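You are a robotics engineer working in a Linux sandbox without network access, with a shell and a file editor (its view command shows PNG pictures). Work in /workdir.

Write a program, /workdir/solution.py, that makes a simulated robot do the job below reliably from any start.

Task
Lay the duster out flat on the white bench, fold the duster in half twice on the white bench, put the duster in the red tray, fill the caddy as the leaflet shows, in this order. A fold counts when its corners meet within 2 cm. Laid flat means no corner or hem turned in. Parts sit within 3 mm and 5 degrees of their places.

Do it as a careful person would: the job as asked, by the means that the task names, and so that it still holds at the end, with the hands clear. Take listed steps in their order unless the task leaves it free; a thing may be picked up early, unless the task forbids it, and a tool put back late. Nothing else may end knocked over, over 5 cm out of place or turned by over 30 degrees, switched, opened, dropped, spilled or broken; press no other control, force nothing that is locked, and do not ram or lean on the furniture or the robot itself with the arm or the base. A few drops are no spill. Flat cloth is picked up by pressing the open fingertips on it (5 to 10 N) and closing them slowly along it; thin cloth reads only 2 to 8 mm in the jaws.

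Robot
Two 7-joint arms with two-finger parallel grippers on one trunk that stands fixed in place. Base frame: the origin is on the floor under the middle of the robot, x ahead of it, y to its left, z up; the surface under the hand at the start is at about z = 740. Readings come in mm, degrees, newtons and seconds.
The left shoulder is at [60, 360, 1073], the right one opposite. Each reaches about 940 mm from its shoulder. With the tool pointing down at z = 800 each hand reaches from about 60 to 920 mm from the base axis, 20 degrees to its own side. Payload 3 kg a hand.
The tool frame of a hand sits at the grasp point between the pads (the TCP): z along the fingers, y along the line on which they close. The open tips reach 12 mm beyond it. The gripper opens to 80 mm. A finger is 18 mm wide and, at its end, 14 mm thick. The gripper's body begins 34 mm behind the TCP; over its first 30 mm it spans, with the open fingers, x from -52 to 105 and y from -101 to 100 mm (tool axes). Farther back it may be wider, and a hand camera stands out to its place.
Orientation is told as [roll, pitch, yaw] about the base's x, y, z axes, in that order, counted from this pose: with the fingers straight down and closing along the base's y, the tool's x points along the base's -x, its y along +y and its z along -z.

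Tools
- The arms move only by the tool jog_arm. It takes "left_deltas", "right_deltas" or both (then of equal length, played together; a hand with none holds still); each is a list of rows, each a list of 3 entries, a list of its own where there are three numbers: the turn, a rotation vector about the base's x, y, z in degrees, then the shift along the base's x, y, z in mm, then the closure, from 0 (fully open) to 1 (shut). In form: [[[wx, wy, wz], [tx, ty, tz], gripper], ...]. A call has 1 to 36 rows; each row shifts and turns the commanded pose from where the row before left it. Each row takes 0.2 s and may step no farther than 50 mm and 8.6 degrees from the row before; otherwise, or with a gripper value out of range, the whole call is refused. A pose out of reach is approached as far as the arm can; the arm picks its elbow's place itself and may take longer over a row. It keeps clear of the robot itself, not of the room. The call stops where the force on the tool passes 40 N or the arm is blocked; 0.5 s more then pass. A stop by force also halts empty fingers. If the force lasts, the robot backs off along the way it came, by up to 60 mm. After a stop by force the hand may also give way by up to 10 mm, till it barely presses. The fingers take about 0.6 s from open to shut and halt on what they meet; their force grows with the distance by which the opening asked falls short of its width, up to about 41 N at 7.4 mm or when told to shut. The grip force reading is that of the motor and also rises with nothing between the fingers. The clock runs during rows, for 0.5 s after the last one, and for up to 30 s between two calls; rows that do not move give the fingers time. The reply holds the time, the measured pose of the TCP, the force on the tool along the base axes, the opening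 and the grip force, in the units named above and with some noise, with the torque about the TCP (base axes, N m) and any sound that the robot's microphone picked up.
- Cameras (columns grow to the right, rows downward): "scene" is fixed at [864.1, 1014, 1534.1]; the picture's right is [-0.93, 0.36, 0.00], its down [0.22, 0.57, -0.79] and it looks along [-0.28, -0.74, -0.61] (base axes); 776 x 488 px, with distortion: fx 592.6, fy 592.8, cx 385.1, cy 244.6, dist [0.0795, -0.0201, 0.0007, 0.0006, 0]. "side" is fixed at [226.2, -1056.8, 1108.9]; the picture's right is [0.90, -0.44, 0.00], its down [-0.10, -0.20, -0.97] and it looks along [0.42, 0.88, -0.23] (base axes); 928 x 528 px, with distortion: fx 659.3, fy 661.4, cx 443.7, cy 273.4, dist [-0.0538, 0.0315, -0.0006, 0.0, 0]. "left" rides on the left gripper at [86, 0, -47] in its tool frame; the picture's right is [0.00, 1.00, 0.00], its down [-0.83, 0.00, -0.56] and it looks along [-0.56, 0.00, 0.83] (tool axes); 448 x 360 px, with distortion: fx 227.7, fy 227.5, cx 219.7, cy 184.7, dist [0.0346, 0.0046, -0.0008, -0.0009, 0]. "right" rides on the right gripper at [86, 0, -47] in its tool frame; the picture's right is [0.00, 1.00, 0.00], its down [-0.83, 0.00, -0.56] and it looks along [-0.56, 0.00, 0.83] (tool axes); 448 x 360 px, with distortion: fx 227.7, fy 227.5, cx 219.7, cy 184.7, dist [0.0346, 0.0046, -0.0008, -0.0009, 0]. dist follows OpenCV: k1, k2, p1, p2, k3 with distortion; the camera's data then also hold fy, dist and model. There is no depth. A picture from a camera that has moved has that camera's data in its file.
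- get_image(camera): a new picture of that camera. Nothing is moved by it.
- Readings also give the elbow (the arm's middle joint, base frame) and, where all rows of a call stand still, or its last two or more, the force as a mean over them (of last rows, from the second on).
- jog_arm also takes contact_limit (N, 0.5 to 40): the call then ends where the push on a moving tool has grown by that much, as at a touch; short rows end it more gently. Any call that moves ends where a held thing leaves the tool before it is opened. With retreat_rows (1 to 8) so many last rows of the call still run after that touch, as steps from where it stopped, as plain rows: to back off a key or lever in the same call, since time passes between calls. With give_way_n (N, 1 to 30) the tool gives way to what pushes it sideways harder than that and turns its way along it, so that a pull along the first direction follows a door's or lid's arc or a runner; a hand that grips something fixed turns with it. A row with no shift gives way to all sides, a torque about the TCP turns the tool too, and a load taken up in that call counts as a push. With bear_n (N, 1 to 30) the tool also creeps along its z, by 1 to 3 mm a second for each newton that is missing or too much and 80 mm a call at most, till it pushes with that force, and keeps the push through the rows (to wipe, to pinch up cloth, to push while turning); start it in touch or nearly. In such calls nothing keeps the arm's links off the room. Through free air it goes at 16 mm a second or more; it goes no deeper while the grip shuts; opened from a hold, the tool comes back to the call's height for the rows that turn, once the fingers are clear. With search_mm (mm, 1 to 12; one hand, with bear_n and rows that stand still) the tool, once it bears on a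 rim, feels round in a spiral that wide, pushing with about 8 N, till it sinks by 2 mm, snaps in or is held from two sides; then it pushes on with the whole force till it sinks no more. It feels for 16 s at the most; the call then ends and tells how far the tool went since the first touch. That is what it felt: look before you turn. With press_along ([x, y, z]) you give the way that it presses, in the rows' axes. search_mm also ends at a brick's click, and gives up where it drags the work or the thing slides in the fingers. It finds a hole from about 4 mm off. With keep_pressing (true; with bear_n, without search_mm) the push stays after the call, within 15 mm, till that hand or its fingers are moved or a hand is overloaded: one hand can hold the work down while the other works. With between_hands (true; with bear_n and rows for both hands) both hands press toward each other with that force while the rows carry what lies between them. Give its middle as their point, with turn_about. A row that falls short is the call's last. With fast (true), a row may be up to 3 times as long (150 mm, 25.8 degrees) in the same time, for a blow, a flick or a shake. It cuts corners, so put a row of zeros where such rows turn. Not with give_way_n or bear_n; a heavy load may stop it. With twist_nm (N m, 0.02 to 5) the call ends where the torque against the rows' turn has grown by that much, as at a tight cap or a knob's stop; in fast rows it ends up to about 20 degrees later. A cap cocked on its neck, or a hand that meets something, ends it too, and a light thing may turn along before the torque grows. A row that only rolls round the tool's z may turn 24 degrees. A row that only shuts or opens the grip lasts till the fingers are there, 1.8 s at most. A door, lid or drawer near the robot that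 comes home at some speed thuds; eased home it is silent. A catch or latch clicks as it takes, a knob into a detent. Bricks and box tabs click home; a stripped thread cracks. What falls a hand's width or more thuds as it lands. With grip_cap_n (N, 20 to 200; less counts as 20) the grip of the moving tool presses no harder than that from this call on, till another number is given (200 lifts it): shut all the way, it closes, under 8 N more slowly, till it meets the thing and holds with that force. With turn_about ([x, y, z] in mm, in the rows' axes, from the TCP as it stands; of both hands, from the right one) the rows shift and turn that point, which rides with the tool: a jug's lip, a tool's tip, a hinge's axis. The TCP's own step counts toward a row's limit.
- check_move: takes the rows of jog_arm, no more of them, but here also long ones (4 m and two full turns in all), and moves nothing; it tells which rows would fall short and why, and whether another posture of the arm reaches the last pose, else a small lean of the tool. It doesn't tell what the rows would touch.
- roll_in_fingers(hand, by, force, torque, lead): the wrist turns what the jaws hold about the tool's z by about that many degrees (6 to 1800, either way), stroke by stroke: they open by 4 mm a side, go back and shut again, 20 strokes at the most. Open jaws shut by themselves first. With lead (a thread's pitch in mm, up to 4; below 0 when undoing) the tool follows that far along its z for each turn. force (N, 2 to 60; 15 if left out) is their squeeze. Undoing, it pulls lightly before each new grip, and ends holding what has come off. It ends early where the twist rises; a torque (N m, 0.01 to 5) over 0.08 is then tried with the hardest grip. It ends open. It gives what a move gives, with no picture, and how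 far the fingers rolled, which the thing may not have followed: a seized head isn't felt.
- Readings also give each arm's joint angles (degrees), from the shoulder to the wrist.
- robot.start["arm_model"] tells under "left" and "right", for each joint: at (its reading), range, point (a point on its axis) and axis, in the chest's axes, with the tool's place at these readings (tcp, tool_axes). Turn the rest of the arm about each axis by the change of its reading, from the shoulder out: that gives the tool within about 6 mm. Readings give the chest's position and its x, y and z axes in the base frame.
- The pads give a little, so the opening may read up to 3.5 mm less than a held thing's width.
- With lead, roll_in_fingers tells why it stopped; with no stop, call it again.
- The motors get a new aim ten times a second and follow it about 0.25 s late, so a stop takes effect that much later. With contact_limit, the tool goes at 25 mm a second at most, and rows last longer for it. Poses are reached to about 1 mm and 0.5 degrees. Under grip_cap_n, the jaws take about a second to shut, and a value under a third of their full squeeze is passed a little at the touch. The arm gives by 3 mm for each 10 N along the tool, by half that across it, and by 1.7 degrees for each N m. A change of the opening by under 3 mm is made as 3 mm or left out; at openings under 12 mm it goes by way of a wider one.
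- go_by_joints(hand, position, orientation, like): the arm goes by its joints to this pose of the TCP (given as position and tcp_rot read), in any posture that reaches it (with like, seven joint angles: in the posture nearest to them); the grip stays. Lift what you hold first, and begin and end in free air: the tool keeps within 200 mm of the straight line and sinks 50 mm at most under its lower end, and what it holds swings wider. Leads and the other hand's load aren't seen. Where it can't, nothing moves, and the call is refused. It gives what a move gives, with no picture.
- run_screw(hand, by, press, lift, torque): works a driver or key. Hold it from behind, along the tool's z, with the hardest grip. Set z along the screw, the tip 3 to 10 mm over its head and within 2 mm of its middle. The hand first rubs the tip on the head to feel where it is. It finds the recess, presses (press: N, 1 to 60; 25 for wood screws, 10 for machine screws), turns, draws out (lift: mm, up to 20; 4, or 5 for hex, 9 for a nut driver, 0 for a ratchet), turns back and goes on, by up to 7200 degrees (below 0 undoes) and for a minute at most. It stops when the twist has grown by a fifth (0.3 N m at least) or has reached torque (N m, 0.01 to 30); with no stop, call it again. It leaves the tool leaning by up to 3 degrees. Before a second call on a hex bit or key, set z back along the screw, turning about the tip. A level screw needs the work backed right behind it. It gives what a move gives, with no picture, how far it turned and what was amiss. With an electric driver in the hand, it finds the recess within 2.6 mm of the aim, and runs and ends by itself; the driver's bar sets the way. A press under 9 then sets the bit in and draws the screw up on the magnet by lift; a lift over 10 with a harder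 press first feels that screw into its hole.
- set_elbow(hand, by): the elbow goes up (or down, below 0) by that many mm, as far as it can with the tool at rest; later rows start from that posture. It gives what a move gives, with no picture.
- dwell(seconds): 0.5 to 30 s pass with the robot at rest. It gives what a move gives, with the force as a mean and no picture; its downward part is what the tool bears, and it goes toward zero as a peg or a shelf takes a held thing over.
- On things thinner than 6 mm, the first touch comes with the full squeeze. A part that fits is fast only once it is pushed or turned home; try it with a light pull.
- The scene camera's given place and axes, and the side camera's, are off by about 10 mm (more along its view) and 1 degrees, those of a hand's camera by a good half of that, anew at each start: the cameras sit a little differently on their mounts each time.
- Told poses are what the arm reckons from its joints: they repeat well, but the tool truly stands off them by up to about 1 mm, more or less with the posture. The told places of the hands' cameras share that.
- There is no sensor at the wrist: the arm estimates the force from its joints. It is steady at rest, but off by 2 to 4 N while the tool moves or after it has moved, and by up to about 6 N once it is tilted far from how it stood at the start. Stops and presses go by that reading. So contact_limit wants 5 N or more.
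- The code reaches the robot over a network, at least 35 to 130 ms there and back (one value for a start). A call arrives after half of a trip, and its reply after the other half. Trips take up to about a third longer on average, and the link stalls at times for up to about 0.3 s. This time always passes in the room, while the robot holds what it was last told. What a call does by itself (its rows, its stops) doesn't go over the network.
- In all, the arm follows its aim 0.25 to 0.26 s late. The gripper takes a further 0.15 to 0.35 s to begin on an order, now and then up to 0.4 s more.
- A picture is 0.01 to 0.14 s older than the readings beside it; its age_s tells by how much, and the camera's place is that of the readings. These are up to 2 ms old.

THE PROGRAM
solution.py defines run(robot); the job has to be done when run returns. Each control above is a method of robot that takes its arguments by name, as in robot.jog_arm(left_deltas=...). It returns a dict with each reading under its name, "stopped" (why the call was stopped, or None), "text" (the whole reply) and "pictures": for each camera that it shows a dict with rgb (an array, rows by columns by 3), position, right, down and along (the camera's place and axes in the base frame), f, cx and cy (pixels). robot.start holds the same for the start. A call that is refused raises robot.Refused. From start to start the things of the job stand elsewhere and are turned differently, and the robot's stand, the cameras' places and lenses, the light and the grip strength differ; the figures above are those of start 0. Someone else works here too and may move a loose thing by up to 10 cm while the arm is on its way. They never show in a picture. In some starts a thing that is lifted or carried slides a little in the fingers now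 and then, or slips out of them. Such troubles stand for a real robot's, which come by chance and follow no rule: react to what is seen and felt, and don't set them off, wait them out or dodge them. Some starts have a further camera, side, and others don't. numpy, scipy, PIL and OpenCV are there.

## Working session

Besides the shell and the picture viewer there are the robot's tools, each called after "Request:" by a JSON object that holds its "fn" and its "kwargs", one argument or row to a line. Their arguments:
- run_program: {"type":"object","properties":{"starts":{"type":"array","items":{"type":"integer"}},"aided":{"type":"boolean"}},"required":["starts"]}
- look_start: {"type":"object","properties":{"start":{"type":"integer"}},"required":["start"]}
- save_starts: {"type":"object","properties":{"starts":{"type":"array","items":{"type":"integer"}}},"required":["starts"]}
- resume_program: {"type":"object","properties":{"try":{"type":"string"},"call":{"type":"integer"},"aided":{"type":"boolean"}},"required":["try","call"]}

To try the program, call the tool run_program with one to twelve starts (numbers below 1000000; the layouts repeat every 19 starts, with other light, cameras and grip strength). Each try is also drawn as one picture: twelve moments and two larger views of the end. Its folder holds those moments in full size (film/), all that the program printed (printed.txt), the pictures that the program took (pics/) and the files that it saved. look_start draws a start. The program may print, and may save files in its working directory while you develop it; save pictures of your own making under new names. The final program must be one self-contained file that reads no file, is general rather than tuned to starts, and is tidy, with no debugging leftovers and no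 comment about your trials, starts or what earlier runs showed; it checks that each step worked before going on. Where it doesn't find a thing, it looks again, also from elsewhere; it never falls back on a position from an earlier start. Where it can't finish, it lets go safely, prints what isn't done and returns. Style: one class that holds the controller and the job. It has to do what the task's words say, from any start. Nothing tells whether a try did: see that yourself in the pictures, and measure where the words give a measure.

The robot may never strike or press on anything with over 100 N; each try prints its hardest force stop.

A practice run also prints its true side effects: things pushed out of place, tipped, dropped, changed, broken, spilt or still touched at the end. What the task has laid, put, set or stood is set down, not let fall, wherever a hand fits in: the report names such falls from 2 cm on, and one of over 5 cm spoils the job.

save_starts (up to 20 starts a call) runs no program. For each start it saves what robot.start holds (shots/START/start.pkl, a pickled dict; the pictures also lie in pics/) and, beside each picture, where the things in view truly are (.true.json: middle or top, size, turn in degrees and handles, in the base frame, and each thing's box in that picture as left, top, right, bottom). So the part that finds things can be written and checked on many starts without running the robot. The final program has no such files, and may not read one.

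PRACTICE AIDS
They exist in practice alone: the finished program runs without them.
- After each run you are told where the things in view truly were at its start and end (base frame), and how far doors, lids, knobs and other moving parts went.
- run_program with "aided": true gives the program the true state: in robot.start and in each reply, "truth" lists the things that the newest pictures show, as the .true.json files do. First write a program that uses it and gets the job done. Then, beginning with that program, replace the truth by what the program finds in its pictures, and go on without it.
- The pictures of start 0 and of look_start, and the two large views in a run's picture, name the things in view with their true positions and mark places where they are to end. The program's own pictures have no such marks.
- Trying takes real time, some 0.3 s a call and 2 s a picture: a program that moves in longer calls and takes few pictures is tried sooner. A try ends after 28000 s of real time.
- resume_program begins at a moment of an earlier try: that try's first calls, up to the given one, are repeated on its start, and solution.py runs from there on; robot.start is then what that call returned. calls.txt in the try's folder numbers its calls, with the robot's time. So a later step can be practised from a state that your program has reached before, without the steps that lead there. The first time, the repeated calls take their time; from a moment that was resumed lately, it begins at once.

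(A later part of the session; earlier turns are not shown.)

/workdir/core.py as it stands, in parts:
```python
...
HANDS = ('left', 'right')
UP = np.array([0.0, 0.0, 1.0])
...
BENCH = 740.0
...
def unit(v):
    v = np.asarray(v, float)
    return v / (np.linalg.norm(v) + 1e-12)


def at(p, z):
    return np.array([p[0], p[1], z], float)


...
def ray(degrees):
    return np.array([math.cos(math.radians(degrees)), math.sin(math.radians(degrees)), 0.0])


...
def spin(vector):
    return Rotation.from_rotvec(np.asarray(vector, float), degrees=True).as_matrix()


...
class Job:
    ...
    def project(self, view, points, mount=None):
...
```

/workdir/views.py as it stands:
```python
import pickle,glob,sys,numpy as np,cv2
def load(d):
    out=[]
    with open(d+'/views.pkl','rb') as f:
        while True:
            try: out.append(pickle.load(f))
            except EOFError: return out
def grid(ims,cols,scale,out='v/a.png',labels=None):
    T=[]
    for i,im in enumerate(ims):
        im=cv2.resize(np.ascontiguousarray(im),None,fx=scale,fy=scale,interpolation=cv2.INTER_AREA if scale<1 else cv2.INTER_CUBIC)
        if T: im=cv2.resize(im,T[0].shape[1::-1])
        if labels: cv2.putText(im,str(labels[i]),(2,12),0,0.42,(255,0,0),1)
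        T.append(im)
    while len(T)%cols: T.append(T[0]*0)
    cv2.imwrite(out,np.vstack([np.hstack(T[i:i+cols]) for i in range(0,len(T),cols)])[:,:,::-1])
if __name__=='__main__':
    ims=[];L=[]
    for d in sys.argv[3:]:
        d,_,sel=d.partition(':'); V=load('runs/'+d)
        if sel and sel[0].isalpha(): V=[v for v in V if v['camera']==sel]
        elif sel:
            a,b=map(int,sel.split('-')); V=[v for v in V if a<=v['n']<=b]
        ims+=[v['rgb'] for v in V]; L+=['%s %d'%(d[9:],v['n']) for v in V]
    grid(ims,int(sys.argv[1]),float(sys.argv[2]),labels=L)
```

Request:
{"fn": "run_program", "kwargs": {
  "starts": [19,21,22,24,26,28,29,31,33,34,36,37],
  "aided": true
}}

```text
start 19: the program ran to its end; ended at 31 s after 26 calls; force stops 0; side effects: none; picture: runs/013_start19/film.png
truly, at the start (base frame, mm): duster middle [550.0, -4.0, 762.0], its own corners [[452.0, 65.0, 750.0], [511.0, -35.0, 742.0], [512.0, -84.0, 755.0], [622.0, 50.0, 741.0]], 28% lying open; white bench top [648.0, 50.0, 740.0], turned -90.0 degrees; red tray top [498.0, -275.0, 744.0], turned -90.0 degrees; cleaning caddy middle [621.0, 270.0, 757.0], turned -176.0 degrees; alcohol bottle middle [447.0, 396.0, 792.0], turned -6.0 degrees; swab tube middle [419.0, 326.0, 791.0], turned 10.0 degrees; contact cleaner can middle [482.0, 592.0, 794.0], turned -78.0 degrees; inspection loupe middle [414.0, 464.0, 769.0], turned 41.0 degrees; abrasive block middle [525.0, 416.0, 772.0], turned -118.0 degrees; grease pot middle [448.0, 218.0, 770.0], turned 63.0 degrees; terminal brush middle [355.0, 509.0, 781.0], turned -93.0 degrees; red tray middle [498.0, -275.0, 752.0], turned -90.0 degrees
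truly, at the end (base frame, mm): duster middle [550.0, -4.0, 762.0], its own corners [[452.0, 65.0, 750.0], [511.0, -35.0, 742.0], [512.0, -84.0, 755.0], [622.0, 50.0, 741.0]], 28% lying open; white bench top [648.0, 50.0, 740.0], turned -90.0 degrees; red tray top [498.0, -275.0, 744.0], turned -90.0 degrees; cleaning caddy middle [621.0, 270.0, 757.0], turned -176.0 degrees; alcohol bottle middle [447.0, 396.0, 792.0], turned -6.0 degrees; swab tube middle [419.0, 326.0, 791.0], turned 10.0 degrees; contact cleaner can middle [482.0, 592.0, 794.0], turned -78.0 degrees; inspection loupe middle [414.0, 464.0, 769.0], turned 41.0 degrees; abrasive block middle [525.0, 416.0, 772.0], turned -118.0 degrees; grease pot middle [448.0, 218.0, 770.0], turned 63.0 degrees; terminal brush middle [355.0, 509.0, 781.0], turned -93.0 degrees; red tray middle [498.0, -275.0, 752.0], turned -90.0 degrees

start 21: the program ran to its end; ended at 31 s after 26 calls; force stops 0; side effects: none; picture: runs/013_start21/film.png
truly, at the start (base frame, mm): duster middle [625.0, -122.0, 760.0], its own corners [[535.0, -35.0, 753.0], [558.0, -129.0, 742.0], [564.0, -223.0, 744.0], [697.0, -52.0, 741.0]], 24% lying open; white bench top [648.0, -50.0, 740.0], turned -90.0 degrees; red tray top [498.0, -375.0, 744.0], turned -90.0 degrees; cleaning caddy middle [627.0, 150.0, 757.0], turned -177.0 degrees; alcohol bottle middle [479.0, 39.0, 792.0], turned -163.0 degrees; swab tube middle [410.0, 399.0, 791.0], turned -166.0 degrees; contact cleaner can middle [435.0, 150.0, 794.0], turned -65.0 degrees; inspection loupe middle [435.0, 295.0, 769.0], turned 65.0 degrees; abrasive block middle [541.0, 294.0, 772.0], turned 130.0 degrees; grease pot middle [480.0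, 481.0, 770.0], turned 82.0 degrees; terminal brush middle [360.0, 384.0, 781.0], turned 119.0 degrees; leaflet middle [866.0, 223.0, 873.0], turned -90.0 degrees; red tray middle [498.0, -375.0, 752.0], turned -90.0 degrees
truly, at the end (base frame, mm): duster middle [625.0, -122.0, 760.0], its own corners [[535.0, -35.0, 753.0], [558.0, -129.0, 742.0], [564.0, -223.0, 744.0], [697.0, -52.0, 741.0]], 24% lying open; white bench top [648.0, -50.0, 740.0], turned -90.0 degrees; red tray top [498.0, -375.0, 744.0], turned -90.0 degrees; cleaning caddy middle [627.0, 150.0, 757.0], turned -177.0 degrees; alcohol bottle middle [479.0, 39.0, 792.0], turned -163.0 degrees; swab tube middle [410.0, 399.0, 791.0], turned -166.0 degrees; contact cleaner can middle [435.0, 150.0, 794.0], turned -65.0 degrees; inspection loupe middle [435.0, 295.0, 769.0], turned 65.0 degrees; abrasive block middle [541.0, 294.0, 772.0], turned 130.0 degrees; grease pot middle [480.0, 481.0, 770.0], turned 82.0 degrees; terminal brush middle [360.0, 384.0, 781.0], turned 119.0 degrees; red tray middle [498.0, -375.0, 752.0], turned -90.0 degrees

start 22: the program ran to its end; ended at 30 s after 26 calls; force stops 0; side effects: none; picture: runs/013_start22/film.png
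truly, at the start (base frame, mm): duster middle [673.0, -46.0, 763.0], its own corners [[586.0, -3.0, 756.0], [635.0, -62.0, 741.0], [648.0, -121.0, 763.0], [695.0, 54.0, 741.0]], 24% lying open; white bench top [698.0, -50.0, 740.0], turned -90.0 degrees; red tray top [548.0, -375.0, 744.0], turned -90.0 degrees; cleaning caddy middle [662.0, 286.0, 757.0], turned -173.0 degrees; alcohol bottle middle [450.0, 202.0, 792.0], turned 91.0 degrees; swab tube middle [423.0, 260.0, 791.0], turned -133.0 degrees; contact cleaner can middle [561.0, 433.0, 794.0], turned 146.0 degrees; inspection loupe middle [428.0, -21.0, 769.0], turned -109.0 degrees; abrasive block middle [476.0, 505.0, 772.0], turned 79.0 degrees; grease pot middle [444.0, 399.0, 770.0], turned 61.0 degrees; terminal brush middle [573.0, 63.0, 781.0], turned -148.0 degrees; red tray middle [548.0, -375.0, 752.0], turned -90.0 degrees; leaflet middle [911.0, 301.0, 873.0], turned -96.0 degrees
truly, at the end (base frame, mm): duster middle [673.0, -46.0, 763.0], its own corners [[586.0, -3.0, 756.0], [635.0, -62.0, 741.0], [648.0, -121.0, 763.0], [695.0, 54.0, 741.0]], 24% lying open; white bench top [698.0, -50.0, 740.0], turned -90.0 degrees; red tray top [548.0, -375.0, 744.0], turned -90.0 degrees; cleaning caddy middle [662.0, 286.0, 757.0], turned -173.0 degrees; alcohol bottle middle [450.0, 202.0, 792.0], turned 91.0 degrees; swab tube middle [423.0, 260.0, 791.0], turned -133.0 degrees; contact cleaner can middle [561.0, 433.0, 794.0], turned 146.0 degrees; inspection loupe middle [428.0, -21.0, 769.0], turned -109.0 degrees; abrasive block middle [476.0, 505.0, 772.0], turned 79.0 degrees; grease pot middle [444.0, 399.0, 770.0], turned 61.0 degrees; terminal brush middle [573.0, 63.0, 781.0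], turned -148.0 degrees; red tray middle [548.0, -375.0, 752.0], turned -90.0 degrees

start 24: the program ran to its end; ended at 32 s after 26 calls; force stops 0; side effects: none; picture: runs/013_start24/film.png
truly, at the start (base frame, mm): duster middle [614.0, -78.0, 764.0], its own corners [[524.0, -16.0, 752.0], [551.0, -94.0, 742.0], [565.0, -138.0, 741.0], [667.0, -25.0, 741.0]], 23% lying open; white bench top [748.0, -50.0, 740.0], turned -90.0 degrees; red tray top [598.0, -375.0, 744.0], turned -90.0 degrees; cleaning caddy middle [704.0, 179.0, 757.0], turned 116.0 degrees; alcohol bottle middle [466.0, 270.0, 792.0], turned 69.0 degrees; swab tube middle [494.0, 371.0, 791.0], turned 94.0 degrees; contact cleaner can middle [554.0, 224.0, 794.0], turned 12.0 degrees; inspection loupe middle [516.0, 74.0, 769.0], turned -83.0 degrees; abrasive block middle [478.0, 438.0, 772.0], turned 157.0 degrees; grease pot middle [601.0, 347.0, 770.0], turned -19.0 degrees; terminal brush middle [539.0, 133.0, 781.0], turned 179.0 degrees; red tray middle [598.0, -375.0, 752.0], turned -90.0 degrees
truly, at the end (base frame, mm): duster middle [614.0, -78.0, 764.0], its own corners [[524.0, -16.0, 752.0], [551.0, -94.0, 742.0], [565.0, -138.0, 741.0], [667.0, -25.0, 741.0]], 23% lying open; white bench top [748.0, -50.0, 740.0], turned -90.0 degrees; red tray top [598.0, -375.0, 744.0], turned -90.0 degrees; cleaning caddy middle [704.0, 179.0, 757.0], turned 116.0 degrees; alcohol bottle middle [466.0, 270.0, 792.0], turned 69.0 degrees; swab tube middle [494.0, 371.0, 791.0], turned 94.0 degrees; contact cleaner can middle [554.0, 224.0, 794.0], turned 12.0 degrees; inspection loupe middle [516.0, 74.0, 769.0], turned -83.0 degrees; abrasive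 block middle [478.0, 438.0, 772.0], turned 157.0 degrees; grease pot middle [601.0, 347.0, 770.0], turned -19.0 degrees; terminal brush middle [539.0, 133.0, 781.0], turned 179.0 degrees; red tray middle [598.0, -375.0, 752.0], turned -90.0 degrees

start 26: the program ran to its end; ended at 30 s after 26 calls; force stops 0; side effects: none; picture: runs/013_start26/film.png
truly, at the start (base frame, mm): duster middle [589.0, -24.0, 762.0], its own corners [[516.0, 68.0, 741.0], [571.0, -38.0, 741.0], [597.0, -191.0, 741.0], [631.0, 47.0, 741.0]], 31% lying open; white bench top [648.0, -50.0, 740.0], turned -90.0 degrees; red tray top [498.0, -375.0, 744.0], turned -90.0 degrees; cleaning caddy middle [595.0, 293.0, 757.0], turned 95.0 degrees; alcohol bottle middle [500.0, 473.0, 792.0], turned 126.0 degrees; swab tube middle [451.0, 308.0, 791.0], turned 71.0 degrees; contact cleaner can middle [332.0, 104.0, 794.0], turned 123.0 degrees; inspection loupe middle [445.0, 389.0, 769.0], turned 157.0 degrees; abrasive block middle [427.0, 66.0, 772.0], turned 92.0 degrees; grease pot middle [493.0, 70.0, 770.0], turned -123.0 degrees; terminal brush middle [440.0, 205.0, 781.0], turned 92.0 degrees; red tray middle [498.0, -375.0, 752.0], turned -90.0 degrees; leaflet middle [809.0, 313.0, 873.0], turned -91.0 degrees
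truly, at the end (base frame, mm): duster middle [589.0, -24.0, 762.0], its own corners [[516.0, 68.0, 741.0], [571.0, -38.0, 741.0], [597.0, -191.0, 741.0], [631.0, 47.0, 741.0]], 31% lying open; red tray top [498.0, -375.0, 744.0], turned -90.0 degrees; cleaning caddy middle [595.0, 293.0, 757.0], turned 95.0 degrees; alcohol bottle middle [500.0, 473.0, 792.0], turned 126.0 degrees; swab tube middle [451.0, 308.0, 791.0], turned 71.0 degrees; contact cleaner can middle [332.0, 104.0, 794.0], turned 123.0 degrees; inspection loupe middle [445.0, 389.0, 769.0], turned 157.0 degrees; abrasive block middle [427.0, 66.0, 772.0], turned 92.0 degrees; grease pot middle [493.0, 70.0, 770.0], turned -123.0 degrees; terminal brush middle [440.0, 205.0, 781.0], turned 92.0 degrees; red tray middle [498.0, -375.0, 752.0], turned -90.0 degrees; leaflet middle [809.0, 313.0, 873.0], turned -91.0 degrees

start 28: the program ran to its end; ended at 29 s after 26 calls; force stops 0; side effects: none; picture: runs/013_start28/film.png
truly, at the start (base frame, mm): duster middle [452.0, -127.0, 763.0], its own corners [[359.0, -64.0, 752.0], [406.0, -143.0, 757.0], [414.0, -190.0, 756.0], [524.0, -72.0, 741.0]], 26% lying open; white bench top [598.0, -50.0, 740.0], turned -90.0 degrees; red tray top [448.0, -375.0, 744.0], turned -90.0 degrees; cleaning caddy middle [528.0, 171.0, 757.0], turned 105.0 degrees; alcohol bottle middle [351.0, 209.0, 792.0], turned 8.0 degrees; swab tube middle [381.0, 494.0, 791.0], turned -41.0 degrees; contact cleaner can middle [332.0, 322.0, 794.0], turned -30.0 degrees; inspection loupe middle [395.0, 305.0, 769.0], turned 2.0 degrees; abrasive block middle [562.0, 402.0, 772.0], turned 174.0 degrees; grease pot middle [388.0, 53.0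, 770.0], turned 99.0 degrees; terminal brush middle [477.0, 453.0, 781.0], turned -1.0 degrees; red tray middle [448.0, -375.0, 752.0], turned -90.0 degrees; leaflet middle [780.0, 196.0, 873.0], turned -89.0 degrees
truly, at the end (base frame, mm): duster middle [452.0, -127.0, 763.0], its own corners [[359.0, -64.0, 752.0], [406.0, -143.0, 757.0], [414.0, -190.0, 756.0], [524.0, -72.0, 741.0]], 26% lying open; white bench top [598.0, -50.0, 740.0], turned -90.0 degrees; red tray top [448.0, -375.0, 744.0], turned -90.0 degrees; cleaning caddy middle [528.0, 171.0, 757.0], turned 105.0 degrees; alcohol bottle middle [351.0, 209.0, 792.0], turned 8.0 degrees; swab tube middle [381.0, 494.0, 791.0], turned -41.0 degrees; contact cleaner can middle [332.0, 322.0, 794.0], turned -30.0 degrees; inspection loupe middle [395.0, 305.0, 769.0], turned 2.0 degrees; abrasive block middle [562.0, 402.0, 772.0], turned 174.0 degrees; grease pot middle [388.0, 53.0, 770.0], turned 99.0 degrees; terminal brush middle [477.0, 453.0, 781.0], turned -1.0 degrees; red tray middle [448.0, -375.0, 752.0], turned -90.0 degrees

start 29: the program ran to its end; ended at 29 s after 26 calls; force stops 0; side effects: none; picture: runs/013_start29/film.png
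truly, at the start (base frame, mm): duster middle [624.0, -121.0, 763.0], its own corners [[550.0, -24.0, 741.0], [583.0, -131.0, 741.0], [564.0, -223.0, 742.0], [707.0, -76.0, 741.0]], 28% lying open; white bench top [748.0, -50.0, 740.0], turned -90.0 degrees; red tray top [598.0, -375.0, 744.0], turned -90.0 degrees; cleaning caddy middle [720.0, 296.0, 757.0], turned 38.0 degrees; alcohol bottle middle [424.0, 51.0, 792.0], turned 112.0 degrees; swab tube middle [543.0, 407.0, 791.0], turned 70.0 degrees; contact cleaner can middle [493.0, 125.0, 794.0], turned -135.0 degrees; inspection loupe middle [443.0, 259.0, 769.0], turned 122.0 degrees; abrasive block middle [518.0, 330.0, 772.0], turned 28.0 degrees; grease pot middle [640.0, 71.0, 770.0], turned -168.0 degrees; terminal brush middle [708.0, 56.0, 781.0], turned -96.0 degrees; red tray middle [598.0, -375.0, 752.0], turned -90.0 degrees
truly, at the end (base frame, mm): duster middle [624.0, -121.0, 763.0], its own corners [[550.0, -24.0, 741.0], [583.0, -131.0, 741.0], [564.0, -223.0, 742.0], [707.0, -76.0, 741.0]], 28% lying open; white bench top [748.0, -50.0, 740.0], turned -90.0 degrees; red tray top [598.0, -375.0, 744.0], turned -90.0 degrees; cleaning caddy middle [720.0, 296.0, 757.0], turned 38.0 degrees; alcohol bottle middle [424.0, 51.0, 792.0], turned 112.0 degrees; swab tube middle [543.0, 407.0, 791.0], turned 70.0 degrees; contact cleaner can middle [493.0, 125.0, 794.0], turned -135.0 degrees; inspection loupe middle [443.0, 259.0, 769.0], turned 122.0 degrees; abrasive block middle [518.0, 330.0, 772.0], turned 28.0 degrees; grease pot middle [640.0, 71.0, 770.0], turned -168.0 degrees; terminal brush middle [708.0, 56.0, 781.0], turned -96.0 degrees; red tray middle [598.0, -375.0, 752.0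], turned -90.0 degrees

start 31: the program ran to its end; ended at 30 s after 26 calls; force stops 0; side effects: none; picture: runs/013_start31/film.png
truly, at the start (base frame, mm): duster middle [670.0, 71.0, 764.0], its own corners [[584.0, 146.0, 745.0], [614.0, 53.0, 741.0], [631.0, 34.0, 751.0], [733.0, 156.0, 741.0]], 25% lying open; white bench top [698.0, 50.0, 740.0], turned -90.0 degrees; red tray top [548.0, -275.0, 744.0], turned -90.0 degrees; cleaning caddy middle [692.0, 369.0, 757.0], turned -61.0 degrees; alcohol bottle middle [384.0, 392.0, 792.0], turned 174.0 degrees; swab tube middle [554.0, 440.0, 791.0], turned 85.0 degrees; contact cleaner can middle [542.0, 288.0, 794.0], turned 110.0 degrees; inspection loupe middle [551.0, 186.0, 769.0], turned -135.0 degrees; abrasive block middle [401.0, 565.0, 772.0], turned -20.0 degrees; grease pot middle [457.0, 496.0, 770.0], turned 156.0 degrees; terminal brush middle [424.0, 233.0, 781.0], turned -162.0 degrees; red tray middle [548.0, -275.0, 752.0], turned -90.0 degrees
truly, at the end (base frame, mm): duster middle [670.0, 71.0, 764.0], its own corners [[584.0, 146.0, 745.0], [614.0, 53.0, 741.0], [631.0, 34.0, 751.0], [733.0, 156.0, 741.0]], 25% lying open; red tray top [548.0, -275.0, 744.0], turned -90.0 degrees; cleaning caddy middle [692.0, 369.0, 757.0], turned -61.0 degrees; alcohol bottle middle [384.0, 392.0, 792.0], turned 174.0 degrees; swab tube middle [554.0, 440.0, 791.0], turned 85.0 degrees; contact cleaner can middle [542.0, 288.0, 794.0], turned 110.0 degrees; inspection loupe middle [551.0, 186.0, 769.0], turned -135.0 degrees; abrasive block middle [401.0, 565.0, 772.0], turned -20.0 degrees; grease pot middle [457.0, 496.0, 770.0], turned 156.0 degrees; terminal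 brush middle [424.0, 233.0, 781.0], turned -162.0 degrees; red tray middle [548.0, -275.0, 752.0], turned -90.0 degrees

start 33: the program ran to its end; ended at 31 s after 26 calls; force stops 0; side effects: none; picture: runs/013_start33/film.png
truly, at the start (base frame, mm): duster middle [607.0, -3.0, 762.0], its own corners [[516.0, 66.0, 750.0], [580.0, -25.0, 741.0], [570.0, -127.0, 741.0], [670.0, 80.0, 741.0]], 26% lying open; white bench top [698.0, 50.0, 740.0], turned -90.0 degrees; red tray top [548.0, -275.0, 744.0], turned -90.0 degrees; cleaning caddy middle [620.0, 453.0, 757.0], turned 106.0 degrees; alcohol bottle middle [478.0, 473.0, 792.0], turned 65.0 degrees; swab tube middle [490.0, 606.0, 791.0], turned 148.0 degrees; contact cleaner can middle [523.0, 144.0, 794.0], turned -116.0 degrees; inspection loupe middle [450.0, 317.0, 769.0], turned 26.0 degrees; abrasive block middle [518.0, 225.0, 772.0], turned 93.0 degrees; grease pot middle [440.0, 192.0, 770.0], turned -119.0 degrees; terminal brush middle [653.0, 139.0, 781.0], turned -38.0 degrees; red tray middle [548.0, -275.0, 752.0], turned -90.0 degrees; leaflet middle [835.0, 369.0, 873.0], turned -92.0 degrees
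truly, at the end (base frame, mm): duster middle [607.0, -3.0, 762.0], its own corners [[516.0, 66.0, 750.0], [580.0, -25.0, 741.0], [570.0, -127.0, 741.0], [670.0, 80.0, 741.0]], 26% lying open; white bench top [698.0, 50.0, 740.0], turned -90.0 degrees; red tray top [548.0, -275.0, 744.0], turned -90.0 degrees; cleaning caddy middle [620.0, 453.0, 757.0], turned 106.0 degrees; alcohol bottle middle [478.0, 473.0, 792.0], turned 65.0 degrees; swab tube middle [490.0, 606.0, 791.0], turned 148.0 degrees; contact cleaner can middle [523.0, 144.0, 794.0], turned -116.0 degrees; inspection loupe middle [450.0, 317.0, 769.0], turned 26.0 degrees; abrasive block middle [518.0, 225.0, 772.0], turned 93.0 degrees; grease pot middle [440.0, 192.0, 770.0], turned -119.0 degrees; terminal brush middle [653.0, 139.0, 781.0], turned -38.0 degrees; red tray middle [548.0, -275.0, 752.0], turned -90.0 degrees

start 34: the program ran to its end; ended at 31 s after 26 calls; force stops 0; side effects: none; picture: runs/013_start34/film.png
truly, at the start (base frame, mm): duster middle [581.0, -89.0, 763.0], its own corners [[501.0, -14.0, 744.0], [537.0, -103.0, 749.0], [525.0, -145.0, 746.0], [631.0, -17.0, 741.0]], 24% lying open; white bench top [698.0, -50.0, 740.0], turned -90.0 degrees; red tray top [548.0, -375.0, 744.0], turned -90.0 degrees; cleaning caddy middle [685.0, 331.0, 757.0], turned -168.0 degrees; alcohol bottle middle [634.0, 122.0, 792.0], turned -124.0 degrees; swab tube middle [456.0, 105.0, 791.0], turned 14.0 degrees; contact cleaner can middle [500.0, 257.0, 794.0], turned 78.0 degrees; inspection loupe middle [473.0, 355.0, 769.0], turned 145.0 degrees; abrasive block middle [400.0, 366.0, 772.0], turned -118.0 degrees; grease pot middle [403.0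, 201.0, 770.0], turned -142.0 degrees; terminal brush middle [653.0, 202.0, 781.0], turned -42.0 degrees; red tray middle [548.0, -375.0, 752.0], turned -90.0 degrees; leaflet middle [924.0, 204.0, 873.0], turned -92.0 degrees
truly, at the end (base frame, mm): duster middle [581.0, -89.0, 763.0], its own corners [[501.0, -14.0, 744.0], [537.0, -103.0, 749.0], [525.0, -145.0, 746.0], [631.0, -17.0, 741.0]], 24% lying open; white bench top [698.0, -50.0, 740.0], turned -90.0 degrees; red tray top [548.0, -375.0, 744.0], turned -90.0 degrees; cleaning caddy middle [685.0, 331.0, 757.0], turned -168.0 degrees; alcohol bottle middle [634.0, 122.0, 792.0], turned -124.0 degrees; swab tube middle [456.0, 105.0, 791.0], turned 14.0 degrees; contact cleaner can middle [500.0, 257.0, 794.0], turned 78.0 degrees; inspection loupe middle [473.0, 355.0, 769.0], turned 145.0 degrees; abrasive block middle [400.0, 366.0, 772.0], turned -118.0 degrees; grease pot middle [403.0, 201.0, 770.0], turned -142.0 degrees; terminal brush middle [653.0, 202.0, 781.0], turned -42.0 degrees; red tray middle [548.0, -375.0, 752.0], turned -90.0 degrees

start 36: the program ran to its end; ended at 29 s after 26 calls; force stops 0; side effects: none; picture: runs/013_start36/film.png
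truly, at the start (base frame, mm): duster middle [489.0, -39.0, 763.0], its own corners [[382.0, -2.0, 757.0], [453.0, -65.0, 750.0], [462.0, -127.0, 758.0], [541.0, 44.0, 741.0]], 28% lying open; white bench top [598.0, -50.0, 740.0], turned -90.0 degrees; red tray top [448.0, -375.0, 744.0], turned -90.0 degrees; cleaning caddy middle [582.0, 359.0, 757.0], turned -18.0 degrees; alcohol bottle middle [295.0, 4.0, 792.0], turned -6.0 degrees; swab tube middle [302.0, 119.0, 791.0], turned 82.0 degrees; contact cleaner can middle [524.0, 51.0, 794.0], turned 27.0 degrees; inspection loupe middle [514.0, 118.0, 769.0], turned -49.0 degrees; abrasive block middle [630.0, 115.0, 772.0], turned -26.0 degrees; grease pot middle [447.0, 201.0, 770.0], turned -146.0 degrees; terminal brush middle [417.0, 81.0, 781.0], turned -93.0 degrees; leaflet middle [833.0, 283.0, 873.0], turned -91.0 degrees; red tray middle [448.0, -375.0, 752.0], turned -90.0 degrees
truly, at the end (base frame, mm): duster middle [489.0, -39.0, 763.0], its own corners [[382.0, -2.0, 757.0], [453.0, -65.0, 750.0], [462.0, -127.0, 758.0], [541.0, 44.0, 741.0]], 28% lying open; white bench top [598.0, -50.0, 740.0], turned -90.0 degrees; red tray top [448.0, -375.0, 744.0], turned -90.0 degrees; cleaning caddy middle [582.0, 359.0, 757.0], turned -18.0 degrees; alcohol bottle middle [295.0, 4.0, 792.0], turned -6.0 degrees; swab tube middle [302.0, 119.0, 791.0], turned 82.0 degrees; contact cleaner can middle [524.0, 51.0, 794.0], turned 27.0 degrees; inspection loupe middle [514.0, 118.0, 769.0], turned -49.0 degrees; abrasive block middle [630.0, 115.0, 772.0], turned -26.0 degrees; grease pot middle [447.0, 201.0, 770.0], turned -146.0 degrees; terminal brush middle [417.0, 81.0, 781.0], turned -93.0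 degrees; red tray middle [448.0, -375.0, 752.0], turned -90.0 degrees

start 37: the program ran to its end; ended at 30 s after 26 calls; force stops 0; side effects: none; picture: runs/013_start37/film.png
truly, at the start (base frame, mm): duster middle [638.0, -7.0, 763.0], its own corners [[547.0, 38.0, 754.0], [589.0, -32.0, 741.0], [573.0, -69.0, 741.0], [720.0, 55.0, 741.0]], 25% lying open; white bench top [748.0, -50.0, 740.0], turned -90.0 degrees; red tray top [598.0, -375.0, 744.0], turned -90.0 degrees; cleaning caddy middle [682.0, 345.0, 757.0], turned -65.0 degrees; alcohol bottle middle [502.0, 349.0, 792.0], turned -132.0 degrees; swab tube middle [463.0, 261.0, 791.0], turned 66.0 degrees; contact cleaner can middle [541.0, 229.0, 794.0], turned 13.0 degrees; inspection loupe middle [551.0, 128.0, 769.0], turned -101.0 degrees; abrasive block middle [646.0, 156.0, 772.0], turned -169.0 degrees; grease pot middle [484.0, 61.0, 770.0], turned 123.0 degrees; terminal brush middle [451.0, 141.0, 781.0], turned -140.0 degrees; red tray middle [598.0, -375.0, 752.0], turned -90.0 degrees
truly, at the end (base frame, mm): duster middle [638.0, -7.0, 763.0], its own corners [[547.0, 38.0, 754.0], [589.0, -32.0, 741.0], [573.0, -69.0, 741.0], [720.0, 55.0, 741.0]], 25% lying open; white bench top [748.0, -50.0, 740.0], turned -90.0 degrees; red tray top [598.0, -375.0, 744.0], turned -90.0 degrees; cleaning caddy middle [682.0, 345.0, 757.0], turned -65.0 degrees; alcohol bottle middle [502.0, 349.0, 792.0], turned -132.0 degrees; swab tube middle [463.0, 261.0, 791.0], turned 66.0 degrees; contact cleaner can middle [541.0, 229.0, 794.0], turned 13.0 degrees; inspection loupe middle [551.0, 128.0, 769.0], turned -101.0 degrees; abrasive block middle [646.0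, 156.0, 772.0], turned -169.0 degrees; grease pot middle [484.0, 61.0, 770.0], turned 123.0 degrees; terminal brush middle [451.0, 141.0, 781.0], turned -140.0 degrees; red tray middle [598.0, -375.0, 752.0], turned -90.0 degrees
```

```bash
cd /workdir; grep -h SHORT runs/013*/log.txt | cut -c1-260; tail -1 runs/013_start19/log.txt; python3 views.py 4 1.0 013_start21:left 013_start21:right
```

```text
[ 26  31.1|  85] {'stopped': None, 'text': 'left hand would fall short: row 2 (row 2: the arm would meet the other arm; short by 111.0 mm and 0.0 degrees; no clear posture reaches the last pose from here; it does with the tool turned by [-21.0, -21.0, 2.0] degrees about the base axes)', 'left hand would fall short': 'row 2 (row 2: the arm would meet the other arm; short by 111.0 mm and 0.0 degrees; no clear posture reaches the last pose from here; it does with the tool turned by [-21.0, -21.0, 2.0] degrees about the base axes)', 'truth': [{'name': 'duster', 'centre': [550.0, -4.0, 762.0], 'corners': [[452.0, 65.0, 750.0], [515.0, -110.0, 741.0], [656.0, -66.0, 744.0], [669.0, 41.0, 741.0]], 'top_z': 815.0, 'own_corners': [[452.0, 65.0, 750.0], [511.0, -35.0, 742.0], [512.0, -84.0, 755.0], [622.0, 50.0, 741.0]], 'lies_open': 0.28}, {'name': 'white bench', 'top': [648.0, 50.0, 740.0], 'size': [1180.0, 680.0], 'yaw': -90.0}, {'name': 'red tray', 'top': [498.0, -275.0, 744.0], 'size': [232.0, 232.0], 'yaw': -90.0}, {'name': 'cleaning caddy', 'centre': [621.0, 270.0, 757.0], 'size': [210.0, 128.0, 34.0], 'yaw': -176.0, 'tilt': 0, 'foot_top_z': [740.0, 774.0]}, {'name': 'alcohol bottle', 'centre': [447.0, 396.0, 792.0], 'size': [40.0, 40.0, 105.0], 'yaw': -6.0, 'tilt': 0, 'foot_top_z': [740.0, 845.0]}, {'name': 'swab tube', 'centre': [419.0, 326.0, 791.0], 'size': [27.0, 27.0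, 102.0], 'yaw': 10.0, 'tilt': 0, 'foot_top_z': [740.0, 842.0]}, {'name': 'contact cleaner can', 'centre': [482.0, 592.0, 794.0], 'size': [34.0, 34.0, 108.0], 'yaw': -78.0, 'tilt': 0, 'foot_top_z': [740.0, 848.0]}, {'name': 'inspection loupe', 'centre': [414.0, 464.0, 769.0], 'size': [30.0, 30.0, 58.0], 'yaw': 41.0, 'tilt': 0, 'foot_top_z': [740.0, 798.0]}, {'name': 'abrasive block', 'centre': [525.0, 416.0, 772.0], 'size': [44.0, 20.0, 65.0], 'yaw': -118.0, 'tilt': 0, 'foot_top_z': [740.0, 805.0]}, {'name': 'grease pot', 'centre': [448.0, 218.0, 770.0], 'size': [45.0, 45.0, 60.0], 'yaw': 63.0, 'tilt': 0, 'foot_top_z': [740.0, 800.0]}, {'name': 'terminal brush', 'centre': [355.0, 509.0, 781.0], 'size': [30.0, 16.0, 82.0], 'yaw': -93.0, 'tilt': 0, 'foot_top_z': [740.0, 822.0]}, {'name': 'red tray', 'centre': [498.0, -275.0, 752.0], 'size': [245.0, 245.0, 25.0], 'yaw': -90.0, 'tilt': 0, 'foot_top_z': [740.0, 765.0]}]}
```

View /workdir/v/a.png

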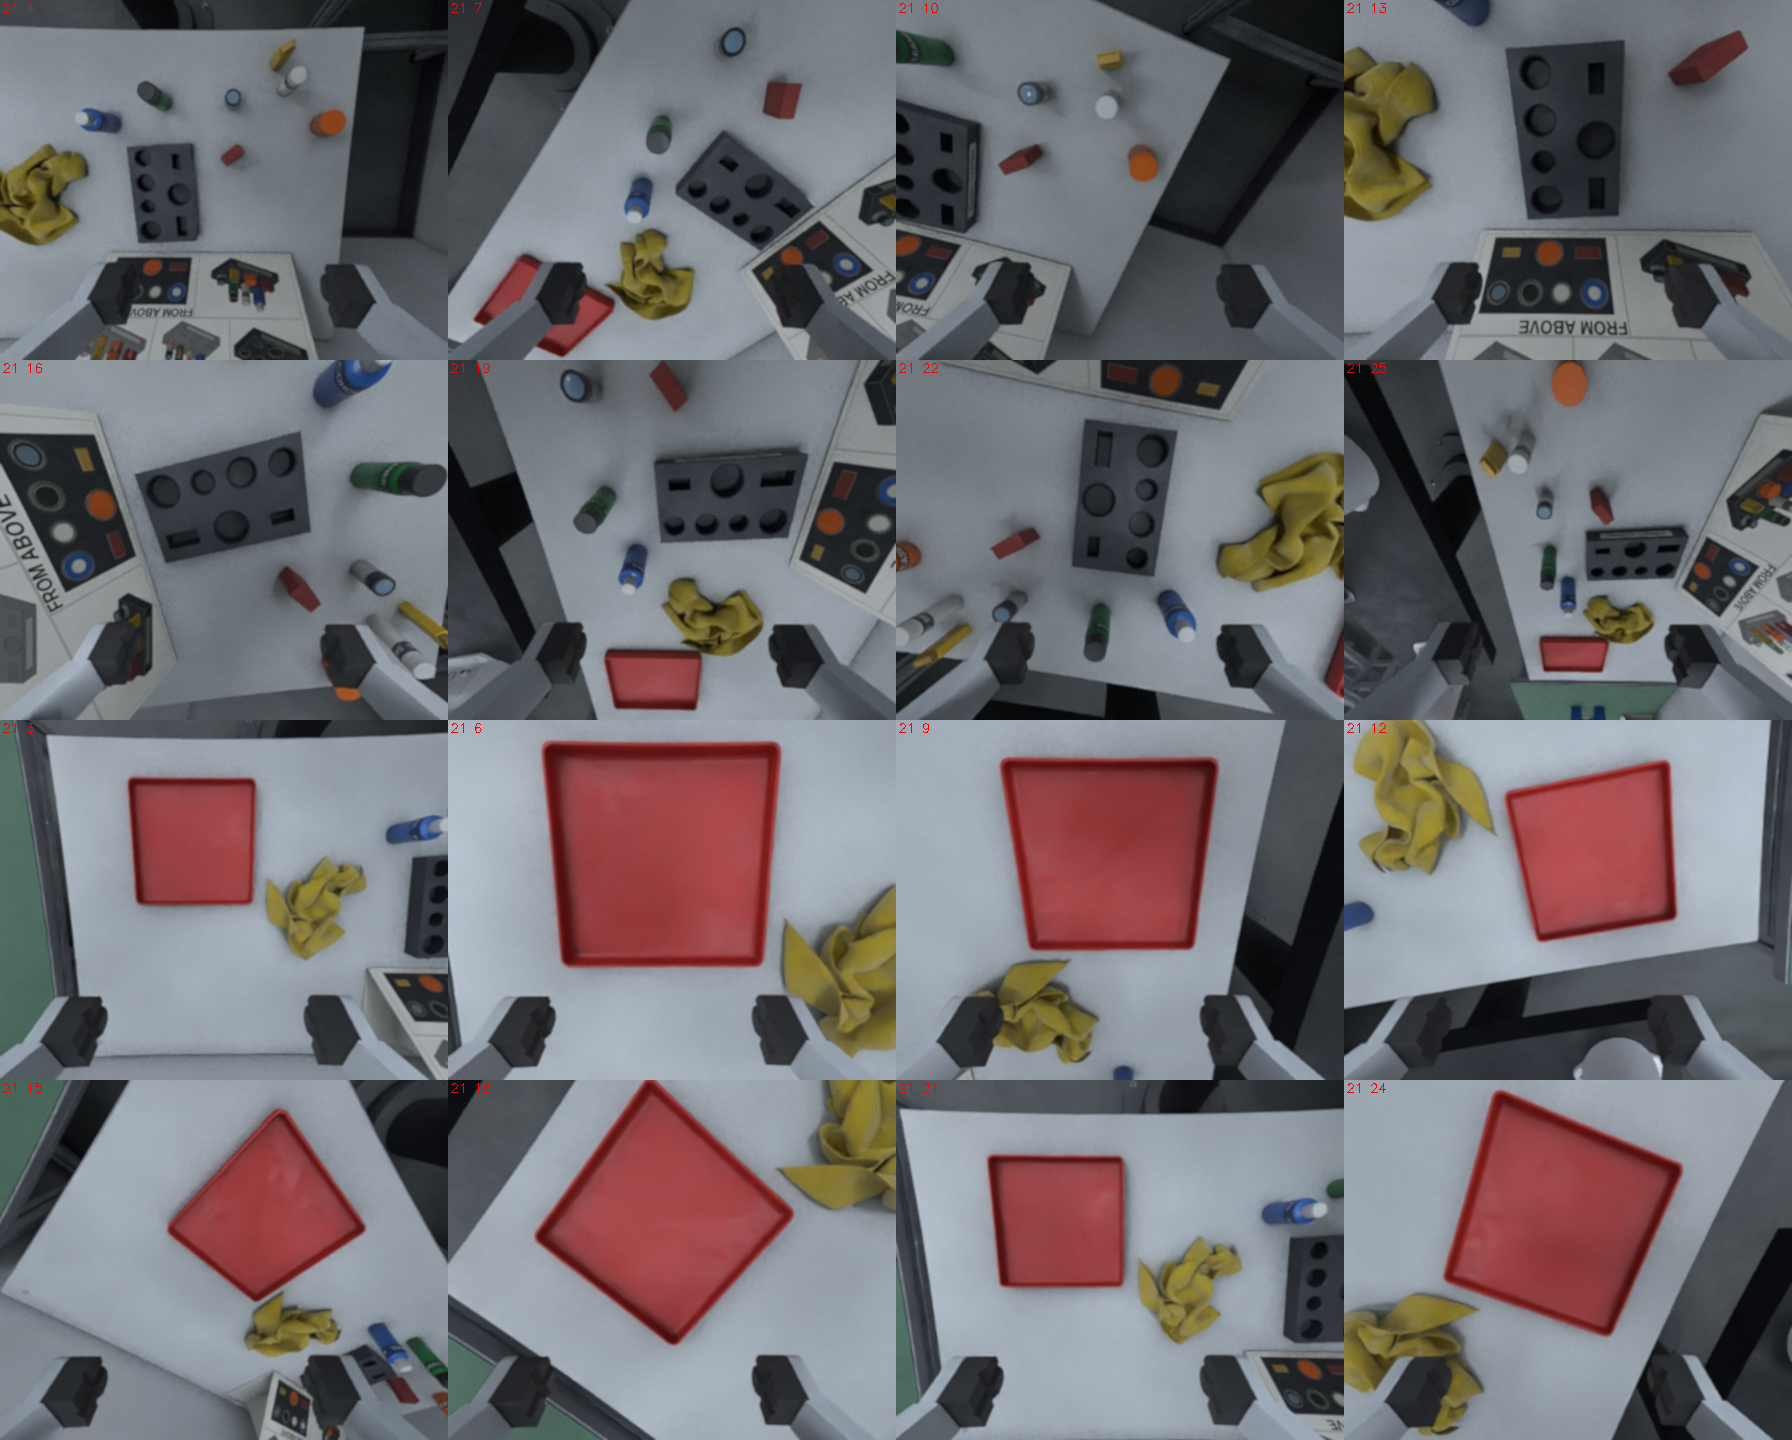

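```bash
cd /workdir; cat > cal.py <<'E'
import sys,glob,numpy as np,cv2
from views import load,grid
exec(open('core.py').read())
from scipy.ndimage import map_coordinates
def block(l,b,h,z0=0.0): return np.array([[x*l/2,y*b/2,z] for x in(-1,1) for y in(-1,1) for z in(z0,h)],float)
def lathe(*prof): return np.array([ray(a)*r+UP*z for r,z in prof for a in range(0,360,15)])
def posed(points,pose): return points@spin(pose[2]*UP).T+at(pose,BENCH)
class V(Job):
    def __init__(s): s.mount={h:np.zeros(6) for h in HANDS}
    def edges(self, view, solid, pose, reach):
        world = posed(solid, pose); pixels = self.project(view, world)
        ring = cv2.convexHull(pixels.astype(np.float32), returnPoints=False)[:, 0]
        points, normals = [], []
        for a, b in zip(ring, np.roll(ring, -1)):
            step = pixels[b] - pixels[a]; length = np.linalg.norm(step)
            trim = 0.06 if length > 40 else 0.0
            for share in trim + (1 - 2 * trim) * (np.arange(max(1, length // 3)) + 0.5) / max(1, length // 3):
                points.append(solid[a] + (solid[b] - solid[a]) * share); normals.append(unit([step[1], -step[0]]))
        points, normals = np.array(points), np.array(normals)
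        spots = self.project(view, posed(points, pose))
        offsets = np.arange(-reach - 1, reach + 1.1, 0.5)
        probe = (spots[:, None] + normals[:, None] * offsets[:, None]).astype(np.float32)
        colours = cv2.remap(view['soft'], probe[..., 0], probe[..., 1], cv2.INTER_LINEAR)
        slope = (colours[:, 4:] - colours[:, :-4]).sum(2)
        peak = np.clip(np.argmax(slope * np.exp(-(offsets[2:-2] / reach) ** 2 / 2), 1), 1, slope.shape[1] - 2)
        before, top, after = (slope[np.arange(len(peak)), peak + k] for k in (-1, 0, 1))
        shift = offsets[2 + peak] + 0.25 * np.clip((after - before) / np.maximum(2 * top - before - after, 1e-3), -2, 2)
        height, width = view['rgb'].shape[:2]
        keep = (top > 25) & (spots > 3).all(1) & (spots[:, 0] < width - 4) & (spots[:, 1] < 255)
        return points[keep], normals[keep], (spots + normals * shift[:, None])[keep]
    def settle(self, views, solid, pose, hand=None, reaches=(12,6,3,2)):
        values = np.r_[pose, 0.0, self.mount[hand] if hand else []]
        for reach in reaches:
            found = [self.edges(v, solid, values[:3], reach) for v in views]
            def misfit(x):
                parts = [((self.project(v, posed(p, x), x[4:] if hand else None) - s) * n).sum(1) + x[3] for v, (p, n, s) in zip(views, found)]
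                return np.concatenate(parts + [x[3:4]*2] + ([x[4:] / [8, 8, 8, 1, 1, 1] * 0.3] if hand else []))
            fit = least_squares(misfit, values, loss='cauchy', f_scale=reach / 5)
            values = fit.x
            if hand: self.mount[hand] = values[4:]
        return values, np.median(np.abs(fit.fun)), np.mean(np.abs(fit.fun)<0.7)
def prep(v):
    v['soft']=cv2.GaussianBlur(v['rgb'].astype(np.float32),(0,0),0.7); return v
if __name__=='__main__':
    np.set_printoptions(precision=1,suppress=True,linewidth=200)
    for d in sorted(glob.glob('runs/013*')):
        A=[prep(v) for v in load(d)]; T=A[-1]['truth']
        for hand,name,solid,subs in (('right','red tray',np.vstack([block(245,245,24.5,22),block(238,238,20)]),(range(8),(0,1,2,3,4))),('left','cleaning caddy',block(210,128,34),(range(8),(0,3,4,5,6)))):
            W=[v for v in A if v['camera']==hand]; t=np.r_[T[name]['centre'][:2],T[name]['yaw']]; out=[]
            for sub in subs:
                j=V(); x,med,inl=j.settle([W[k] for k in sub],solid,t+[4,-4,2],hand)
                out.append('%s g%.2f m%s %.2f %.2f'%(x[:3]-t,x[3],np.r_[x[4:7],x[7:]*10],med,inl))
            print(d[-2:],hand[0],' | '.join(out))
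E
time python3 cal.py
```

```text
19 r [-0.3  1.8 -0.3] g-0.61 m[-7.4  1.1 -0.9  6.  -4.6  1.6] 0.23 0.93 | [-0.3  1.6 -0.7] g-0.65 m[-7.7  2.7 -0.3  8.9 -5.4  5.9] 0.24 0.92
19 l [ 0.3 -0.4 -0.6] g0.10 m[ 5.1  5.2  1.2 -1.7  3.8  1.8] 0.19 0.87 | [ 0.3 -0.4 -0.8] g0.34 m[5.8 6.7 0.2 0.4 2.2 3.8] 0.17 0.92
21 r [-1.2 -0.1 -0.6] g-0.75 m[ 5.5 -1.   4.7  3.8  1.1  6.1] 0.20 0.92 | [-1.1 -0.2 -0.6] g-0.68 m[ 5.  -0.1  4.8  5.   1.5  6.6] 0.22 0.92
21 l [-0.6  0.6 -0.1] g0.50 m[ -1.   -0.6  -4.1  -3.5 -11.3   0.1] 0.25 0.87 | [-0.5  0.5  0.1] g0.24 m[-2.2 -0.7 -2.8 -3.2 -9.  -1.1] 0.16 0.91
22 r [ 1.8  0.6 -0.5] g-0.60 m[  6.5  -4.4 -11.1   3.4   0.1   6.6] 0.21 0.91 | [ 2.   0.4 -0.6] g-0.44 m[  5.9  -3.8 -11.6   3.9   0.5   7.6] 0.22 0.90
22 l [-0.5  0.1 -0.3] g0.17 m[-0.   1.6 -9.3 -3.4  3.6 -1. ] 0.19 0.88 | [-0.6  0.1 -0.5] g0.35 m[  0.6   2.2 -10.4  -2.6   2.1   0.7] 0.19 0.89
24 r [ 1.   0.  -0.3] g-0.55 m[-4.7 -4.1  2.6  2.4 -3.   6.4] 0.20 0.92 | [ 1.  -0.  -0.4] g-0.44 m[-5.1 -4.   2.4  2.3 -2.3  7.1] 0.20 0.93
24 l [-0.8  0.4  0.2] g0.05 m[-4.2 -2.9 -4.8 -7.5 -1.4  0.4] 0.14 0.95 | [-0.7  0.4  0.2] g0.12 m[-4.5 -2.6 -5.  -7.1 -1.2  0.8] 0.13 0.97
26 r [ 1.3  1.5 -0.5] g-0.47 m[-2.2  6.4  8.2 -1.6 -4.8  8.5] 0.22 0.93 | [ 1.4  1.5 -0.8] g-0.35 m[-2.1  7.4  8.  -0.1 -5.6 10.6] 0.21 0.86
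26 l [1.2 0.9 0.3] g0.08 m[-3.1  1.5  0.4  0.1  1.7 -1.8] 0.16 0.97 | [ 1.2  0.8 -0.1] g0.08 m[-4.1  1.8  0.8  0.9  2.5  3. ] 0.16 0.98
28 r [-0.4 -0.1 -0.5] g-0.56 m[-0.2 -1.  -6.5  4.  -5.9 12.4] 0.28 0.88 | [-0.2 -0.3 -0.6] g-0.50 m[-1.1 -0.4 -6.6  4.8 -5.1 13.2] 0.30 0.86
28 l [-0.3  0.4  0.4] g0.19 m[ 2.2 -2.1 16.8  4.1 -0.6 -3.3] 0.14 0.97 | [-0.3  0.3  0.2] g0.15 m[ 2.2 -2.2 17.   4.  -0.8 -1.8] 0.13 0.98
29 r [ 0.1  2.8 -0.4] g-0.72 m[-1.9 -9.1 -3.4  1.4 -0.9  7. ] 0.29 0.84 | [ 0.4  2.7 -0.4] g-0.55 m[-2.6 -8.6 -3.6  1.9 -0.3  7.5] 0.27 0.85
29 l [2.3 1.5 0.4] g0.14 m[ 2.6  3.   3.3  4.8 -7.6  2.1] 0.18 0.88 | [2.2 1.5 0.3] g0.37 m[ 3.   3.   2.2  4.3 -8.5  3. ] 0.16 0.92
31 r [-0.8 -1.1 -0.5] g-0.80 m[ 0.3  5.  -4.7  7.   2.6  2.5] 0.21 0.94 | [-0.8 -1.5 -0.7] g-0.77 m[-0.4  5.3 -4.8  7.7  3.1  4.5] 0.24 0.92
31 l [ 0.  -0.9  0.3] g0.10 m[  4.1   1.  -10.5  -4.4   1.1   0. ] 0.14 0.95 | [ 0.  -0.9  0.3] g0.26 m[  4.7   0.4 -11.4  -5.8   0.3  -0.5] 0.14 0.98
33 r [-0.5 -0.2 -0.5] g-0.82 m[ 3.8  9.2  1.2  1.4 -7.5  7.4] 0.23 0.92 | [-0.4 -0.6 -1. ] g-0.74 m[ 2.7 11.   1.6  4.5 -7.3 13.6] 0.26 0.93
33 l [-0.2  0.2 -0.5] g0.01 m[  3.1  -0.6 -12.3  -5.2   1.3   1.7] 0.12 0.99 | [-0.2  0.2 -0.3] g-0.01 m[  3.3  -1.2 -12.1  -6.1   1.5  -0.5] 0.12 1.00
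34 r [ 1.5 -1.1 -0.7] g-0.26 m[-1.1 -3.4  7.7  0.8 -6.7  5.6] 0.21 0.89 | [ 1.8 -1.2 -0.5] g-0.26 m[-1.7 -2.8  7.8  1.4 -6.   4.2] 0.19 0.91
34 l [0.  1.4 0.3] g0.10 m[ 1.4  4.3 -2.4 -4.9  1.4 -1. ] 0.19 0.88 | [-0.1  1.6  0.3] g0.35 m[ 3.9  4.9 -3.8 -4.5 -2.5 -2.3] 0.16 0.91
36 r [-0.6 -1.  -0.6] g-0.78 m[-0.3 -2.5  1.8 -3.4  0.5  4.1] 0.23 0.91 | [-0.5 -0.9 -0.6] g-0.73 m[-0.1 -2.3  1.6 -3.4  0.1  4.4] 0.26 0.87
36 l [-0.8  0.3 -0.3] g0.17 m[ 2.2 -2.1  9.8 -4.4 -1.9 -4.4] 0.18 0.93 | [-0.8  0.3 -0.4] g0.25 m[ 2.2 -1.5  9.4 -3.5 -2.2 -3.1] 0.16 0.93
37 r [ 0.6  1.3 -0.3] g-0.85 m[ 5.4 -0.6  8.   2.9 -0.7  2.1] 0.20 0.93 | [ 0.7  1.3 -0.2] g-0.89 m[ 4.8 -0.5  8.3  2.8  0.3  0.8] 0.17 0.94
37 l [0.5 0.4 0.5] g0.08 m[-3.9 -0.8 -3.3 -5.4  1.3  0.4] 0.13 0.96 | [0.5 0.4 0.4] g0.13 m[-4.1 -0.7 -3.5 -5.2  1.6  1.2] 0.13 0.97
real	0m10.126s
user	0m18.537s
sys	0m0.116s
```

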